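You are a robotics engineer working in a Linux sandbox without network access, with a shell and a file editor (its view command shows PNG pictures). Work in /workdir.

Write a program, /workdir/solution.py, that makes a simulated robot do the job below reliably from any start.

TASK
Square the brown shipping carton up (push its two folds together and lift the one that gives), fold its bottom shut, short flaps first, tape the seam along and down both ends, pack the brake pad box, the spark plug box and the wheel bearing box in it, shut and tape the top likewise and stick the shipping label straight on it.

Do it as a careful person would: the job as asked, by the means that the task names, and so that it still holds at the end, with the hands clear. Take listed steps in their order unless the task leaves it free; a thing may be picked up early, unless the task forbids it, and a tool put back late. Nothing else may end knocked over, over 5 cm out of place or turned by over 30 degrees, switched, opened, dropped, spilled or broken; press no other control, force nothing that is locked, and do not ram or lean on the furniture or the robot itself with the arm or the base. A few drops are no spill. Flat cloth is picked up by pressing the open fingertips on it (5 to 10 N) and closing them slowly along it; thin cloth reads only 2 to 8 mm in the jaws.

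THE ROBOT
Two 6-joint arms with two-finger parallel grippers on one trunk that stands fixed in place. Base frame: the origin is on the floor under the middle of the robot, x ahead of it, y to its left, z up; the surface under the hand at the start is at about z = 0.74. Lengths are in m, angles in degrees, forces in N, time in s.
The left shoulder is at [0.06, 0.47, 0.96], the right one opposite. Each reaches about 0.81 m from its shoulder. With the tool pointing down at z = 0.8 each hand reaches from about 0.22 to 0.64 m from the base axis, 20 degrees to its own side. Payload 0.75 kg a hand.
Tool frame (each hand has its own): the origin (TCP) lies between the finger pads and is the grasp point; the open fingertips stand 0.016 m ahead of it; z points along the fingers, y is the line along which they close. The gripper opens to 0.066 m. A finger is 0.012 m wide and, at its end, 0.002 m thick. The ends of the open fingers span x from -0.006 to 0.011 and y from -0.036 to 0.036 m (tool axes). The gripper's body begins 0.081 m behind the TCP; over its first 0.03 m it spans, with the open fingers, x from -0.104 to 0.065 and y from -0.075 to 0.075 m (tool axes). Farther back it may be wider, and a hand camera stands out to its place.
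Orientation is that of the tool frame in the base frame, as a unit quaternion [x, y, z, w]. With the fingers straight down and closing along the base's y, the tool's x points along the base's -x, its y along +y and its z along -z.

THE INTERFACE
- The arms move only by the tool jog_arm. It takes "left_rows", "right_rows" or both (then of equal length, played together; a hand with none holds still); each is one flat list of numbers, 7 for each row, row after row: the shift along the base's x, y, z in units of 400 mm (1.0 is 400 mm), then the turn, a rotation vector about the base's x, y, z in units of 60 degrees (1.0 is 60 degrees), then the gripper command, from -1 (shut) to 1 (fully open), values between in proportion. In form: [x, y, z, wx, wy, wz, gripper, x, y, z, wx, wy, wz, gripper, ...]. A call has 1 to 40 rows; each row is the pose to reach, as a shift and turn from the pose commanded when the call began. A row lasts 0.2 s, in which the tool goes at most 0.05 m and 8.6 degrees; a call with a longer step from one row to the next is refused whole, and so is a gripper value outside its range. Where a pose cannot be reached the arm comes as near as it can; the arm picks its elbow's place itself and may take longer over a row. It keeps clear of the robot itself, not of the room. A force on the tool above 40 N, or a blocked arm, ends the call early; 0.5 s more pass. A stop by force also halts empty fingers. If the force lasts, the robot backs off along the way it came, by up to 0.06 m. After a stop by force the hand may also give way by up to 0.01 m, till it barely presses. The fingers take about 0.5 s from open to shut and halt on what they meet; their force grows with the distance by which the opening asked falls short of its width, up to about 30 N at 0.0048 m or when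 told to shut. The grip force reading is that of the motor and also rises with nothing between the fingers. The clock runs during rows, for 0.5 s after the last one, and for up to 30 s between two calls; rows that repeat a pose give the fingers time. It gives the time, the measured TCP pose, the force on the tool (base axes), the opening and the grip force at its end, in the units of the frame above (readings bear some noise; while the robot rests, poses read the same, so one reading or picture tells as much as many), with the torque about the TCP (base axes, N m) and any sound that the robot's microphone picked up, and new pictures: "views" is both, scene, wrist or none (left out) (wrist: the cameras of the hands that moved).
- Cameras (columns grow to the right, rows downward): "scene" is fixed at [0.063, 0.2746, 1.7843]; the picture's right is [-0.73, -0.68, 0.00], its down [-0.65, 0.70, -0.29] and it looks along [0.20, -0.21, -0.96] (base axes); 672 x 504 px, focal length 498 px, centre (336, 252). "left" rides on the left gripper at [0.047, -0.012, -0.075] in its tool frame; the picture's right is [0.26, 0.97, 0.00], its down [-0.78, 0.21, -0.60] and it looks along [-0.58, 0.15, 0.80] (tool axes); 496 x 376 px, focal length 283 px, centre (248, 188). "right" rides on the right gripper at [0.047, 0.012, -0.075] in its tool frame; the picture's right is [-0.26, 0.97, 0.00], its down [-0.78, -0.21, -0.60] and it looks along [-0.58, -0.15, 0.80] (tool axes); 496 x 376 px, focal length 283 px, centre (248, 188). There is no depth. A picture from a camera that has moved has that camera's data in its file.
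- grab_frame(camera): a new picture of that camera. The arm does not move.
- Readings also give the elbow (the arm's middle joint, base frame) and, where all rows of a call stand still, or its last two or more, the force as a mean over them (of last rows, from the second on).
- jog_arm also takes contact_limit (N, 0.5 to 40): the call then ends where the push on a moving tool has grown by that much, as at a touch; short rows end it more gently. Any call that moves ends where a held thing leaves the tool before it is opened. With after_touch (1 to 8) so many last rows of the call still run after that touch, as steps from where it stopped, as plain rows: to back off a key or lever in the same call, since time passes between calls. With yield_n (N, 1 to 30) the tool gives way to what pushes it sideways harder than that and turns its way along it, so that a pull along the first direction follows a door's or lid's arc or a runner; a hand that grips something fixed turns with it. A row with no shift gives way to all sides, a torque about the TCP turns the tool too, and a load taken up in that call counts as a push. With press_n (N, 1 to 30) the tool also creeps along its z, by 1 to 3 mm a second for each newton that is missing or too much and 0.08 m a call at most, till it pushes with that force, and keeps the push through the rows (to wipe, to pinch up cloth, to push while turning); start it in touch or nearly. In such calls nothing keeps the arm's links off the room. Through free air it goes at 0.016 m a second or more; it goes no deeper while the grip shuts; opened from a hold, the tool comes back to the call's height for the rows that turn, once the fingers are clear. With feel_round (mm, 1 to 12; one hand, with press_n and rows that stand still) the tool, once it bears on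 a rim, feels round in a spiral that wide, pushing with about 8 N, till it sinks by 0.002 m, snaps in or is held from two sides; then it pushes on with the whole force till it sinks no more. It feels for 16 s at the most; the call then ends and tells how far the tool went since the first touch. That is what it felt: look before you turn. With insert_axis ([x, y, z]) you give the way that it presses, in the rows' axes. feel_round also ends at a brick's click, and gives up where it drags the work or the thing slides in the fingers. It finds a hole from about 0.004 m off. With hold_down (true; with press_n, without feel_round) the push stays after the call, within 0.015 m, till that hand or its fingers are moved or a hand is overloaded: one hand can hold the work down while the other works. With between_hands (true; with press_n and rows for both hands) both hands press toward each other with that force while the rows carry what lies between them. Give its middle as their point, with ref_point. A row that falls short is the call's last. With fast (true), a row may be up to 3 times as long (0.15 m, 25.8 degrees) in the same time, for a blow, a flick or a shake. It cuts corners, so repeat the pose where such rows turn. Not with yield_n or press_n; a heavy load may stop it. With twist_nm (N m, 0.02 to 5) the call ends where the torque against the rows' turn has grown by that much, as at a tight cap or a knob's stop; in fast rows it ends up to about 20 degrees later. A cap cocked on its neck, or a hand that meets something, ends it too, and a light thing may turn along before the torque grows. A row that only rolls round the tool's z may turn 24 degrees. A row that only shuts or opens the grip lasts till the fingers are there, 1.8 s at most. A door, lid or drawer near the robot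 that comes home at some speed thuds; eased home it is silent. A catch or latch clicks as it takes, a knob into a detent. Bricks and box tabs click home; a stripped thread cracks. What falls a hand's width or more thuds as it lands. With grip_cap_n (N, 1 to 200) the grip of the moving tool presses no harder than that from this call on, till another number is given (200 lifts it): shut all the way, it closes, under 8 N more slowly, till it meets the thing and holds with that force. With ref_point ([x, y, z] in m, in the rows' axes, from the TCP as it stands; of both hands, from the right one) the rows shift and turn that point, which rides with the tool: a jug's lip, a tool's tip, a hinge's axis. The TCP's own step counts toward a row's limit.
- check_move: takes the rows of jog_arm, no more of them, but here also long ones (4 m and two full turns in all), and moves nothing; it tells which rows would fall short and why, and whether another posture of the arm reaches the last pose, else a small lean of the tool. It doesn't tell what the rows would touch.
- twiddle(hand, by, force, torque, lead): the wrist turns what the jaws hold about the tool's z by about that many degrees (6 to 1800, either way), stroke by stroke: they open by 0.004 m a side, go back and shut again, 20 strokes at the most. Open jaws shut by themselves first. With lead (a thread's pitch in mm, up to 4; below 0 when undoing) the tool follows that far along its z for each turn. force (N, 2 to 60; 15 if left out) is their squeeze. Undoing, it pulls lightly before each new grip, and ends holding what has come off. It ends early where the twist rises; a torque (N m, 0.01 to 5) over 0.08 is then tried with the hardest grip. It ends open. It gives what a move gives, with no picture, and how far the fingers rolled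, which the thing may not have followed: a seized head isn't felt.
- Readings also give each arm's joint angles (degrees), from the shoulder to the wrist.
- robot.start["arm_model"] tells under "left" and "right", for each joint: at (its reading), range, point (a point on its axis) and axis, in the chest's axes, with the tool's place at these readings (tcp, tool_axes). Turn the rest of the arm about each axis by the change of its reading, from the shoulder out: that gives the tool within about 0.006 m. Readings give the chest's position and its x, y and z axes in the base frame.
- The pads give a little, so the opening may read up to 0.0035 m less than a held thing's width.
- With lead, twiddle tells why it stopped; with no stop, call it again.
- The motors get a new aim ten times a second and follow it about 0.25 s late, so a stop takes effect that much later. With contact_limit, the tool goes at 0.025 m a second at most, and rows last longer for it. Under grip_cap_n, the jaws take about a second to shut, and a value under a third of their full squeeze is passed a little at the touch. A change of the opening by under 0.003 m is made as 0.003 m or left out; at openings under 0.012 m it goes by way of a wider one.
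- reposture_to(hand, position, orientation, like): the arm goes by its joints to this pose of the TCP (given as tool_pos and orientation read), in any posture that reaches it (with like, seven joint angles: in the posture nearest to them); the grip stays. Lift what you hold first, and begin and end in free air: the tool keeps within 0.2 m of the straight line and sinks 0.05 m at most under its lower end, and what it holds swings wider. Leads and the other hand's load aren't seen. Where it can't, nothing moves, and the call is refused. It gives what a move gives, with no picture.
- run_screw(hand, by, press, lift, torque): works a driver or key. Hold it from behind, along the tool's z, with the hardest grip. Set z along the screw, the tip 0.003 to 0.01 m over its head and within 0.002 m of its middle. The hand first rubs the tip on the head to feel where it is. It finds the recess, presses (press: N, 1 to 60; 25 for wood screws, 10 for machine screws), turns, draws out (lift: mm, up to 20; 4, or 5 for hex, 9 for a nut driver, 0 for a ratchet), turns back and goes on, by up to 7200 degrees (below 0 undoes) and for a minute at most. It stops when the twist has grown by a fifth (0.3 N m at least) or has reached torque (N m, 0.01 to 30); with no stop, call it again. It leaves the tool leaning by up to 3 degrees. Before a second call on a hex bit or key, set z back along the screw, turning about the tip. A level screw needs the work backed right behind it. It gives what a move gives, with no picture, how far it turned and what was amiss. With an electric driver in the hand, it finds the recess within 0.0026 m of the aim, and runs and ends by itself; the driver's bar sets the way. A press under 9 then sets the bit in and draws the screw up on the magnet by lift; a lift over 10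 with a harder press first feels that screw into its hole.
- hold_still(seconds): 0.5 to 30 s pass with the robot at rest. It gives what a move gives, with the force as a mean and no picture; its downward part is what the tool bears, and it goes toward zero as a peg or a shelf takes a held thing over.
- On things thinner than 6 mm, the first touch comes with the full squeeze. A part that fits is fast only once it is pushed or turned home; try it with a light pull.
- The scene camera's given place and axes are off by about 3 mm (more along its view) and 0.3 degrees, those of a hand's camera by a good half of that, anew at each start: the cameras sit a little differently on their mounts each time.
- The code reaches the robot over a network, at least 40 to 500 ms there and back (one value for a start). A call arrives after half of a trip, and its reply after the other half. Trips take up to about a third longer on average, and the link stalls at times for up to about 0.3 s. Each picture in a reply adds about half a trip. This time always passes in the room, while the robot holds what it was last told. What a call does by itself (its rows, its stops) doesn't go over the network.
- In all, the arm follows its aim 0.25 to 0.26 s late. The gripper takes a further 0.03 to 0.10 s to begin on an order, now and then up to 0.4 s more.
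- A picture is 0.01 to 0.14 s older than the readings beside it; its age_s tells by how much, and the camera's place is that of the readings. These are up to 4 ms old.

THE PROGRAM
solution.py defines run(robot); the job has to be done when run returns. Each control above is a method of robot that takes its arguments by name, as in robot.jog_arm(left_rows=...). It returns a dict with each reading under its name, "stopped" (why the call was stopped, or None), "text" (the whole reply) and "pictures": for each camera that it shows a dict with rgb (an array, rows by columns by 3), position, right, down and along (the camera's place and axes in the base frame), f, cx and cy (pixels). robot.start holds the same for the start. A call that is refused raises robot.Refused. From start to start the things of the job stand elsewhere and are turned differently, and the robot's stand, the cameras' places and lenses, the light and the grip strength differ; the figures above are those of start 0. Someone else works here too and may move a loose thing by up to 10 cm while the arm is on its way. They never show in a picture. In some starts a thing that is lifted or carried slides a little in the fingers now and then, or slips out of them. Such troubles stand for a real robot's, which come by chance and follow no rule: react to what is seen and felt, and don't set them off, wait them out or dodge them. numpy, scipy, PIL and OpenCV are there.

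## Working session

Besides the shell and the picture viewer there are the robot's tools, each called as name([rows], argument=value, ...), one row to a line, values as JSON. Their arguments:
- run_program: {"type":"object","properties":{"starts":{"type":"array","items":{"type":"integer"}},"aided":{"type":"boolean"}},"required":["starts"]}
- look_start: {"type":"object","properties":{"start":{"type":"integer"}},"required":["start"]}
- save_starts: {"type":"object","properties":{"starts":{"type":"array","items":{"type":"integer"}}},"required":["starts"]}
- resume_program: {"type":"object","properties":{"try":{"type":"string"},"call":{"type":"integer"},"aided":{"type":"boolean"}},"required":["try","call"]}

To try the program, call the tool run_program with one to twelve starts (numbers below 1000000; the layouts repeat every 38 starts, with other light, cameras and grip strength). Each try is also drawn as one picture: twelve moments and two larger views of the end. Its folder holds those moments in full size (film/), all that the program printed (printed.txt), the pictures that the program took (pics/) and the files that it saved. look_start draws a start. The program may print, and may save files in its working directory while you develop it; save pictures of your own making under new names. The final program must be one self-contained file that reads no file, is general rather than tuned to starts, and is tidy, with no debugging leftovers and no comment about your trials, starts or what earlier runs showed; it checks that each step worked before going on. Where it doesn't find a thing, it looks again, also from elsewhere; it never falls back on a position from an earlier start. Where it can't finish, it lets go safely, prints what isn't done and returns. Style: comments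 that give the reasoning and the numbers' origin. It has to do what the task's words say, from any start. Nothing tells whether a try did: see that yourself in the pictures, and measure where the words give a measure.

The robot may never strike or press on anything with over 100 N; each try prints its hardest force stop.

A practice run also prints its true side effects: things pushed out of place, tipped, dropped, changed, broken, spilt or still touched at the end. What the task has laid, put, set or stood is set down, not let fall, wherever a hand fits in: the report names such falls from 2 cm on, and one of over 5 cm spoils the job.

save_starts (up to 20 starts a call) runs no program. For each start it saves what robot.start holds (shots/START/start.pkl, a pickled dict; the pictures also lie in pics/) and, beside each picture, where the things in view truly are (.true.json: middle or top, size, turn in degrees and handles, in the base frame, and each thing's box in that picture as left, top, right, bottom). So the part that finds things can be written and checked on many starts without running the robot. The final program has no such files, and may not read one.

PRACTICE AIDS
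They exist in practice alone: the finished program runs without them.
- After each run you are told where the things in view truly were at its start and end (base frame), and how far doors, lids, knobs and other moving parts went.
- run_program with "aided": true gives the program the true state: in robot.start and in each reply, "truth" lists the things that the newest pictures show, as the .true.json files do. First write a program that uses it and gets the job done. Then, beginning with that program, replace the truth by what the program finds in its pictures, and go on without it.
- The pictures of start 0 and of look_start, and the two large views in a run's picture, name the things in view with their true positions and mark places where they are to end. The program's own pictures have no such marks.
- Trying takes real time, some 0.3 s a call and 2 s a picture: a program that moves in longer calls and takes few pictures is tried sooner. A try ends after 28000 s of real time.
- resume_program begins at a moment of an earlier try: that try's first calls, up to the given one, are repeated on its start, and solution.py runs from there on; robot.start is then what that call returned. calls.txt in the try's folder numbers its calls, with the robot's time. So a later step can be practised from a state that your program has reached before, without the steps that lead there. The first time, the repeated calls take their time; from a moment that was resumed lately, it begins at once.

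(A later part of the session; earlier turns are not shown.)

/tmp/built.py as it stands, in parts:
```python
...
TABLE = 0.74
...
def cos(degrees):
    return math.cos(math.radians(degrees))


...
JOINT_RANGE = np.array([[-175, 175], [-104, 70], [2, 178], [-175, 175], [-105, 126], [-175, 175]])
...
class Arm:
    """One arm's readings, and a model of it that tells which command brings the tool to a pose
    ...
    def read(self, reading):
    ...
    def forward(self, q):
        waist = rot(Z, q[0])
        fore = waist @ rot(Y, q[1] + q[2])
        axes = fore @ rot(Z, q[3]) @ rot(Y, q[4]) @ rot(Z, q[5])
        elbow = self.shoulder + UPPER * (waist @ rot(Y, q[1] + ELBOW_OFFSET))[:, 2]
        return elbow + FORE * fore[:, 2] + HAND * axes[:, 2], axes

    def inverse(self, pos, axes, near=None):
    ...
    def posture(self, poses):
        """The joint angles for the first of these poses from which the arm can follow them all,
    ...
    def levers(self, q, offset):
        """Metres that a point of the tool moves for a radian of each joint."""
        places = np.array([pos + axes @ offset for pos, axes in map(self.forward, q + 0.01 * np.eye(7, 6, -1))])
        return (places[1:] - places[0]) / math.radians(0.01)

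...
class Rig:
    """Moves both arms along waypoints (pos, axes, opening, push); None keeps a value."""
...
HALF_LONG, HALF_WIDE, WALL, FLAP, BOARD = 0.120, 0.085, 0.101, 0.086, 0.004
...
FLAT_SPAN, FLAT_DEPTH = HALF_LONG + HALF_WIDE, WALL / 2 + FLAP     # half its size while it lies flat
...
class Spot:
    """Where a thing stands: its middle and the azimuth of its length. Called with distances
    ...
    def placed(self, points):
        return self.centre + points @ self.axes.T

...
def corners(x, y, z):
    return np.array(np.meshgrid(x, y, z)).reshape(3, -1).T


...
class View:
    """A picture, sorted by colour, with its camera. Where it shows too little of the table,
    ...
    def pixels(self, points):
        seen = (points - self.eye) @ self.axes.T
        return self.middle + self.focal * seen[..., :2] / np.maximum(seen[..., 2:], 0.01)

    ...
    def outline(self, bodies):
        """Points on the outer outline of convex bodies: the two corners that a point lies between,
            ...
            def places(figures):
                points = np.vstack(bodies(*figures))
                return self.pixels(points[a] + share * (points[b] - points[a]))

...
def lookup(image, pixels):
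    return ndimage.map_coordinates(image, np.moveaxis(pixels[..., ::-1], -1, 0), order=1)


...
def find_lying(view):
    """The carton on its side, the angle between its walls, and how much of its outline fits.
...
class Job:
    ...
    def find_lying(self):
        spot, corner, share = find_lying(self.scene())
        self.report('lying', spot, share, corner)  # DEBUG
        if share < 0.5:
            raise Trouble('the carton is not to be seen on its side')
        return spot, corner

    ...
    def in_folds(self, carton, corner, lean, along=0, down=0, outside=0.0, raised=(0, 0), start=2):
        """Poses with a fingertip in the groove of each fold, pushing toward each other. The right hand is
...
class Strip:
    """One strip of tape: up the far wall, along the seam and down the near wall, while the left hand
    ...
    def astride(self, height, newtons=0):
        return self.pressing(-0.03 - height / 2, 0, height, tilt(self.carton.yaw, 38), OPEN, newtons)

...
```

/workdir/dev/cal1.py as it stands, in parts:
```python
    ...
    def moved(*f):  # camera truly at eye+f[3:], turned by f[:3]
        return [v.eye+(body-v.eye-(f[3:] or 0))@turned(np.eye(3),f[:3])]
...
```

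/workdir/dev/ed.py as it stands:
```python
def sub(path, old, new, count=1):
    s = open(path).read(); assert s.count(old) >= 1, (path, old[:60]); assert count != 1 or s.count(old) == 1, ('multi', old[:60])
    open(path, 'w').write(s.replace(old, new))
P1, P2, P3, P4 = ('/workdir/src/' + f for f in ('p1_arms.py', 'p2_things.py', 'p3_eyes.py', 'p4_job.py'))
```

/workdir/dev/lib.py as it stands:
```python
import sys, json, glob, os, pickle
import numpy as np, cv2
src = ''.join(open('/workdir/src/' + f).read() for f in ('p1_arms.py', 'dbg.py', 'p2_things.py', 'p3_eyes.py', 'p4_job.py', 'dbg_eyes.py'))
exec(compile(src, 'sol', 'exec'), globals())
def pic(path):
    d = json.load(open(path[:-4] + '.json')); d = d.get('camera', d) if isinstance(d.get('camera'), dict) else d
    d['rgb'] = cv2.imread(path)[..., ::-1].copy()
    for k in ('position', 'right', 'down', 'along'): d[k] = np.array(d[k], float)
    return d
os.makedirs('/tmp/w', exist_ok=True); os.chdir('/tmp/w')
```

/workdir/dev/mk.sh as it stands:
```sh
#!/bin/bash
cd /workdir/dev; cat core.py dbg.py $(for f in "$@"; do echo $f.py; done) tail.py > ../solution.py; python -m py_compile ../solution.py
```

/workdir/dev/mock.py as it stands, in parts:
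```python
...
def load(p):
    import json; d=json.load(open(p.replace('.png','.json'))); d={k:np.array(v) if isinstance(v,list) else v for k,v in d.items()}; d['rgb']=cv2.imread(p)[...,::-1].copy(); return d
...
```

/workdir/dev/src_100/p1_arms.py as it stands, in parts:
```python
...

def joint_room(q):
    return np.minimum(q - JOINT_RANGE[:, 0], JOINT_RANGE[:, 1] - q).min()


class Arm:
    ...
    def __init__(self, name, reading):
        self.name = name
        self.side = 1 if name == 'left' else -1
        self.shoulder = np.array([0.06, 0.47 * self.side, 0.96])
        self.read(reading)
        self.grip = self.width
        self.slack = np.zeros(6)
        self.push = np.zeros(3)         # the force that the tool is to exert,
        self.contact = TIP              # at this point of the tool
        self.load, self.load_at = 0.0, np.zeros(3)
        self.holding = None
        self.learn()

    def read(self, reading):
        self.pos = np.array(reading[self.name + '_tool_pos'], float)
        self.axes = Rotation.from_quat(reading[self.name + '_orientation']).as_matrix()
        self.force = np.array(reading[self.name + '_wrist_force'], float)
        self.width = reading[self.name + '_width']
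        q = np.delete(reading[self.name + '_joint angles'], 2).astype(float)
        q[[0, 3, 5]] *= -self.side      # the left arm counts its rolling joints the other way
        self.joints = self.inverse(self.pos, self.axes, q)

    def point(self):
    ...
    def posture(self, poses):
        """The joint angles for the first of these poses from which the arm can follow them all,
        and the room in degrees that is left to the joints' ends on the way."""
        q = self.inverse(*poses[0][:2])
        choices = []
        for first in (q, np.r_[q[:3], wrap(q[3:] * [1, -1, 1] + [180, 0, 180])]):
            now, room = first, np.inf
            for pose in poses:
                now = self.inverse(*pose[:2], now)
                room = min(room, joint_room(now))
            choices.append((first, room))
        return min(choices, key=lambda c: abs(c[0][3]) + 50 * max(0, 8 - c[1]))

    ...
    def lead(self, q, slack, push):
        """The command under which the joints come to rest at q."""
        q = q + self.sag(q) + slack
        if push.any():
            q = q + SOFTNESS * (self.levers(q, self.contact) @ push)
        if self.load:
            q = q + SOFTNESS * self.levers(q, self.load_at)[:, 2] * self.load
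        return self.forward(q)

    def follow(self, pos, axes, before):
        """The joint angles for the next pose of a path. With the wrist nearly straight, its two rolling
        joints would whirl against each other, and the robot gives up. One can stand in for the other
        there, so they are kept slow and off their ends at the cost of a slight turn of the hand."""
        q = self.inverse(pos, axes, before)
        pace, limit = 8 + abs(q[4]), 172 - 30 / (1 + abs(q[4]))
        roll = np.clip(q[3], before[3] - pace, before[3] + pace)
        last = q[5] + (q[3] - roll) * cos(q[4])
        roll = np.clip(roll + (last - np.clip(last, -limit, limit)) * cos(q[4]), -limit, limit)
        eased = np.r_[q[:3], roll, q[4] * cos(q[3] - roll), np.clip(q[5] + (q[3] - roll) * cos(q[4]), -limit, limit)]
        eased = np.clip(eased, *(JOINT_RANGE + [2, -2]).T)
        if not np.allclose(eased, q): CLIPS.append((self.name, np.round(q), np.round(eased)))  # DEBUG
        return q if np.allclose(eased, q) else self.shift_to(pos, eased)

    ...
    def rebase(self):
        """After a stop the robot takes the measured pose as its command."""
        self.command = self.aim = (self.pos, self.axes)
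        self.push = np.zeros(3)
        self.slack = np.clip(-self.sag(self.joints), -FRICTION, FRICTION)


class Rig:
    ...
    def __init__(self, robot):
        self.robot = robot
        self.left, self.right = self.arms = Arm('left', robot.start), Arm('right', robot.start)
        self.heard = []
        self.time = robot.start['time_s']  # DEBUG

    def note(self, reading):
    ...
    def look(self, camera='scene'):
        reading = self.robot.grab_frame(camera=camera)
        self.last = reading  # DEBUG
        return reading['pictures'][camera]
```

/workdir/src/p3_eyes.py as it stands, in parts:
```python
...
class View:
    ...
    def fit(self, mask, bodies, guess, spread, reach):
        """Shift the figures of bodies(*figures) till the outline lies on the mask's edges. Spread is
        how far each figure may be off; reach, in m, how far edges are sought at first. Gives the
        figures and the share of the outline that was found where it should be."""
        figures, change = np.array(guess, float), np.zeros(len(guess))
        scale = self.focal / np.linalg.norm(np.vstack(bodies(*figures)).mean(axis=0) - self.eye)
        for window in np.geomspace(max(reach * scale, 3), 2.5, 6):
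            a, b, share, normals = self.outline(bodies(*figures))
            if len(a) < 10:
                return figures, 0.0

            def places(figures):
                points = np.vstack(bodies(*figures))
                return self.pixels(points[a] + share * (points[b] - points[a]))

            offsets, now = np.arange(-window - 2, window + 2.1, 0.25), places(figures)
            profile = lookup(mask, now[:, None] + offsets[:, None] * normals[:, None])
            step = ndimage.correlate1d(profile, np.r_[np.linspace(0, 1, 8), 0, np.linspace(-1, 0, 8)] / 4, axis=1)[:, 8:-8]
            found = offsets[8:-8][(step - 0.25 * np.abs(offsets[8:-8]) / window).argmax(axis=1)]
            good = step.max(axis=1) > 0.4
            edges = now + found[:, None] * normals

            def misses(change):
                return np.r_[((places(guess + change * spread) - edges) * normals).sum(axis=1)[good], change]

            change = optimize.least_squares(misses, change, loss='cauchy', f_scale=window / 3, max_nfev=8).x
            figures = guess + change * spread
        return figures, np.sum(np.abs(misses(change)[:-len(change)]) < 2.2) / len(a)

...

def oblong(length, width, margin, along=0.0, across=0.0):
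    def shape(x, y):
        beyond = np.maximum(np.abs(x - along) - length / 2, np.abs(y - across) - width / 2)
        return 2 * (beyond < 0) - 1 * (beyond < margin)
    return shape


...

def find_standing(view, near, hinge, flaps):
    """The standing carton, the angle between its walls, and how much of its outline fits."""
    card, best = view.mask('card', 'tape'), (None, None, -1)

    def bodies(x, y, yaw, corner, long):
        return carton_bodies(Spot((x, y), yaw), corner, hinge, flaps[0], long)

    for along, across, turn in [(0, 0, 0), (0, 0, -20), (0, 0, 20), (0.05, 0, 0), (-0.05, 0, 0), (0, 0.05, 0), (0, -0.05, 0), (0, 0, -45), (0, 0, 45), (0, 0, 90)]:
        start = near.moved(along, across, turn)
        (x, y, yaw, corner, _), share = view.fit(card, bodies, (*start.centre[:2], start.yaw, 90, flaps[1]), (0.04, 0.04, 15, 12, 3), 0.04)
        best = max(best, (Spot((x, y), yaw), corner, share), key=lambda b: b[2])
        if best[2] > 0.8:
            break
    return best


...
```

```bash
cd /workdir
python - <<'EOF'
exec(open('/workdir/dev/ed.py').read())
sub(P1, '''        self.read(reading)
        self.grip = self.width''', '''        self.errors = np.zeros(6)       # what the joints truly stand at, less what they read
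        self.read(reading)
        self.grip = self.width''')
sub(P1, '''        self.pos = np.array(reading[self.name + '_tool_pos'], float)
        self.axes = Rotation.from_quat(reading[self.name + '_orientation']).as_matrix()
''', '''        self.told = np.array(reading[self.name + '_tool_pos'], float), Rotation.from_quat(reading[self.name + '_orientation']).as_matrix()
''')
sub(P1, '''        self.joints = self.inverse(self.pos, self.axes, q)
''', '''        self.joints = self.inverse(*self.told, q) + self.errors
        self.pos, self.axes = self.forward(self.joints)

    def correct(self, errors):
        self.errors, self.joints = self.errors + errors, self.joints + errors
        self.aim = self.pos, self.axes = self.forward(self.joints)

    def carried(self, eye, axes, q, change):
        """Where the hand's camera gets to when the joints change from q."""
        (pos, hand), (new_pos, new_hand) = self.forward(q), self.forward(q + change)
        return new_pos + new_hand @ hand.T @ (eye - pos), axes @ hand @ new_hand.T
''')
sub(P1, '''self.levers(q, self.load_at)[:, 2] * self.load
        return self.forward(q)''', '''self.levers(q, self.load_at)[:, 2] * self.load
        return self.forward(q - self.errors)''')
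sub(P1, "        self.command = self.aim = (self.pos, self.axes)\n", "        self.command, self.aim = self.told, (self.pos, self.axes)\n")
sub(P1, "room = min(room, joint_room(now))", "room = min(room, joint_room(now - self.errors))")
sub(P1, '''        roll = np.clip(q[3], before[3] - pace, before[3] + pace)
        last = q[5] + (q[3] - roll) * cos(q[4])
        roll = np.clip(roll + (last - np.clip(last, -limit, limit)) * cos(q[4]), -limit, limit)
        eased = np.r_[q[:3], roll, q[4] * cos(q[3] - roll), np.clip(q[5] + (q[3] - roll) * cos(q[4]), -limit, limit)]
        eased = np.clip(eased, *(JOINT_RANGE + [2, -2]).T)
''', '''        low, high = np.clip(JOINT_RANGE + [2, -2], -limit, limit).T + self.errors
        roll = np.clip(q[3], before[3] - pace, before[3] + pace)
        last = q[5] + (q[3] - roll) * cos(q[4])
        roll = np.clip(roll + (last - np.clip(last, low[5], high[5])) * cos(q[4]), low[3], high[3])
        eased = np.clip(np.r_[q[:3], roll, q[4] * cos(q[3] - roll), q[5] + (q[3] - roll) * cos(q[4])], low, high)
''')
sub(P1, '''        self.heard = []
''', '''        self.heard = []
        self.scene_error = np.zeros(3)      # of that camera's given place
''')
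sub(P1, '''        reading = self.robot.grab_frame(camera=camera)
        self.last = reading  # DEBUG
        return reading['pictures'][camera]''', '''        """A picture, with the camera's pose corrected."""
        picture = self.robot.grab_frame(camera=camera)['pictures'][camera]
        eye, axes = np.array(picture['position'], float), np.array([picture[k] for k in ('right', 'down', 'along')], float)
        if camera == 'scene':
            eye += self.scene_error
        else:
            arm = getattr(self, camera)
            eye, axes = arm.carried(eye, axes, arm.joints - arm.errors, arm.errors)
        return {**picture, 'position': eye, 'right': axes[0], 'down': axes[1], 'along': axes[2]}''')
open('/workdir/src/dbg.py', 'a').write('''_look = Rig.look
def look(self, camera='scene'):
    real, box = self.robot, []
    self.robot = type('R', (), {'grab_frame': staticmethod(lambda **k: box.append(real.grab_frame(**k)) or box[0])})
    try: p = _look(self, camera)
    finally: self.robot = real
    self.last = {**box[0], 'pictures': {camera: p}}; return p
Rig.look = look
''')
sub(P3, '''            offsets, now = np.arange(-window - 2, window + 2.1, 0.25), places(figures)
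            profile = lookup(mask, now[:, None] + offsets[:, None] * normals[:, None])
            step = ndimage.correlate1d(profile, np.r_[np.linspace(0, 1, 8), 0, np.linspace(-1, 0, 8)] / 4, axis=1)[:, 8:-8]
            found = offsets[8:-8][(step - 0.25 * np.abs(offsets[8:-8]) / window).argmax(axis=1)]
            good = step.max(axis=1) > 0.4
            edges = now + found[:, None] * normals

            def misses(change):
                return np.r_[((places(guess + change * spread) - edges) * normals).sum(axis=1)[good], change]
''', '''            edges, strength = nearest_edges(mask, places(figures), normals, window)

            def misses(change):
                return np.r_[((places(guess + change * spread) - edges) * normals).sum(axis=1)[strength > 0.4], change]
''')
sub(P3, '''def oblong(''', '''def nearest_edges(mask, pixels, normals, window):
    """Where the mask falls most steeply along each normal, within so many pixels, and by how much."""
    offsets = np.arange(-window - 2, window + 2.1, 0.25)
    profile = lookup(mask, pixels[:, None] + offsets[:, None] * normals[:, None])
    step = ndimage.correlate1d(profile, np.r_[np.linspace(0, 1, 8), 0, np.linspace(-1, 0, 8)] / 4, axis=1)[:, 8:-8]
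    found = offsets[8:-8][(step - 0.25 * np.abs(offsets[8:-8]) / window).argmax(axis=1)]
    return pixels + found[:, None] * normals, step.max(axis=1)


def oblong(''')
sub(P3, '''def find_standing(''', '''def find_errors(shots, carton):
    """The joints' errors that explain pictures of the flat carton from the hands, how far it lies from
    where the scene camera shows it, and the share of its outline that fits. A shot is an arm, its
    joint angles and its view."""
    left, under, over, right = ((along, TABLE + BOARD + height) for along, height in
                                ((-HALF_LONG, 0), (HALF_LONG, 0), (2 * HALF_WIDE - HALF_LONG, 0.006), (2 * HALF_WIDE + HALF_LONG, 0.006)))
    boards = [np.vstack([corners([along], [-depth, depth], [height, height + thickness]) for along, height in hinges])
              for *hinges, depth, thickness in ((left, under, FLAT_DEPTH, -BOARD), (under, right, FLAT_DEPTH - BOARD, -BOARD),
                                                (left, over, FLAT_DEPTH - BOARD, BOARD), (over, right, FLAT_DEPTH, BOARD))]
    cameras = [(view.eye, view.axes) for _, _, view in shots]
    masks = [np.maximum(view.mask('card'), 0.5 * view.mask('dark')) for _, _, view in shots]     # the fingers make no edges
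    spread = np.r_[JOINT_ERRORS, JOINT_ERRORS, 0.006, 0.006, 0.4]

    def apply(figures):
        for (arm, joints, view), camera in zip(shots, cameras):
            view.eye, view.axes = arm.carried(*camera, joints, figures[:6] if arm.side > 0 else figures[6:12])
        return carton.moved(*figures[12:])

    def misses(change):
        spot = apply(change * spread)
        return np.hstack([((view.pixels(spot.placed(points)) - edges) * normals).sum(axis=1) for view, points, edges, normals in seen] + [PRIOR * change])

    change = np.zeros(len(spread))
    for window in (50, 30, 15, 8, 5, 4):
        spot, seen, sought = apply(change * spread), [], 0
        for (_, _, view), mask in zip(shots, masks):
            a, b, share, normals = view.outline([spot.placed(board) for board in boards])
            points = np.vstack(boards)[a] * (1 - share) + np.vstack(boards)[b] * share
            edges, strength = nearest_edges(mask, view.pixels(spot.placed(points)), normals, window)
            seen.append((view, *(values[strength > 0.55] for values in (points, edges, normals))))
            sought += len(points)
        change = optimize.least_squares(misses, change, loss='soft_l1', f_scale=window / 4, max_nfev=6).x
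    errors = change * spread
    return errors[:12].reshape(2, 6), apply(errors).centre - carton.centre, np.sum(np.abs(misses(change)) < 3) / sought


def find_standing(''')
sub(P1, '''

def joint_room(q):''', '''JOINT_ERRORS = np.array([1.0, 0.4, 0.4, 2.5, 2.0, 3.0])      # by about so many degrees the joints' readings are off
PRIOR = 4


def joint_room(q):''')
EOF
cat > dev/cal5.py <<'EOF'
exec(open('/workdir/dev/lib.py').read()); import time
st=pickle.load(open('/workdir/shots/0/start.pkl','rb')); j=Job(type('R',(),{'start':st})); keep=lambda *a:0; np.set_printoptions(precision=1)
c0=Spot((0.35,0.005),-21); S=Strip(j,c0)
def tips(E,sh):
    out=[]
    for arm,p in [(a,j.in_folds(Spot((0.37,0.06),-90),2,33)[a]) for a in j.arms]+[(j.left,S.astride(0))]:
        q=arm.posture([p])[0]; out+=list(1000*(arm.forward(q+E[int(arm.side<0)])[0]-p[0]-sh))
    return np.array(out)
for s in (1,2,3,8):
    D=pickle.load(open(f'/workdir/runs/102_start{s}/data.pkl','rb')); sv=View(D[0]['scene']); c,k,_=find_lying(sv); c=c.moved(HALF_WIDE*(cos(k)-1))
    def shots(idx):
        out=[]
        for i in idx:
            d=D[1+i]; a=getattr(j,d['arm']); q=np.delete(d['q'],2).astype(float); q[[0,3,5]]*=-a.side; out.append((a,q,View(d['picture'])))
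        return out
    E,sh,share=find_errors(shots(range(32)),c); T=tips(E,sh); print(s,E.ravel(),sh[:2]*1000,round(share,2),T.round())
    for k in range(3):
        t=time.time(); E,sh,share=find_errors(shots([i+h for i in range(k,15+k,3) for h in (0,16) if i<16]),c); print('   ',round(share,2),(tips(E,sh)-T).round(),round(time.time()-t,1))
EOF
python dev/cal5.py | sed 's/\. / /g; s/\.\]/]/g; s/  */ /g'
```

```text
1 [ 0.9 -0.2 0.1 -2.1 0.7 3.8 -0.8 0.3 -0.1 0.7 1.6 0.6] [-5.4 -7.1] 0.72 [10 8 4 3 3 -2 8 14 -2]
 0.73 [-1 -1 -1 -0 0 1 -1 -0 -0] 1.9
 0.74 [-0 -1 1 2 -2 -1 0 -1 0] 1.9
 0.72 [ 2 1 -1 -1 2 -0 1 1 -1] 1.8
2 [-1.5 0 -0 3.8 -0.9 2.3 1 0.2 -0.4 -1.9 -0.9 -1.3] [5.3 2.1] 0.73 [-13 -4 -4 -5 2 -1 -10 -12 7]
 0.81 [-1 -2 2 3 -0 -1 1 0 1] 1.8
 0.73 [ 0 1 -1 -2 2 1 -2 2 -0] 1.9
 0.77 [-0 4 -0 -3 1 -0 -3 1 1] 1.9
3 [ 0.7 -1.2 1.1 -2.4 -2.7 -0.3 0.3 0.1 0 -1.6 -1 1.7] [-2.1 1.2] 0.67 [12 6 4 4 -2 -1 -0 -3 2]
 0.67 [ 2 2 -3 -2 3 2 -1 1 -2] 1.8
 0.68 [ 1 0 1 1 0 -0 1 1 1] 1.8
 0.67 [-3 -1 -1 -2 -1 -0 -3 -1 0] 1.9
8 [-1.3 0 -0.3 1.4 -2.3 -0.7 -0.4 -0.3 0.5 -1.2 0.3 1.1] [11.5 -1.8] 0.78 [-11 -1 -3 -13 -4 -1 -20 -13 5]
 0.81 [ 1 0 1 1 -0 0 1 1 1] 1.8
 0.8 [ 0 -1 -1 -1 -0 -0 0 -1 -0] 1.9
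 0.78 [-0 0 -0 -0 0 1 -1 -0 -0] 1.9
```

```bash
cd /workdir; wc -l src/*.py; cat src/mk.sh
```

```text
    46 src/dbg.py
    49 src/dbg_eyes.py
   409 src/p1_arms.py
   110 src/p2_things.py
   421 src/p3_eyes.py
   916 src/p4_job.py
  1951 total
#!/bin/bash
# mk.sh main.py : debug build
cd /workdir/src; cat p1_arms.py dbg.py p2_things.py $(ls p3_*.py 2>/dev/null) p4_job.py dbg_eyes.py "$@" > ../solution.py; python -m py_compile ../solution.py
```

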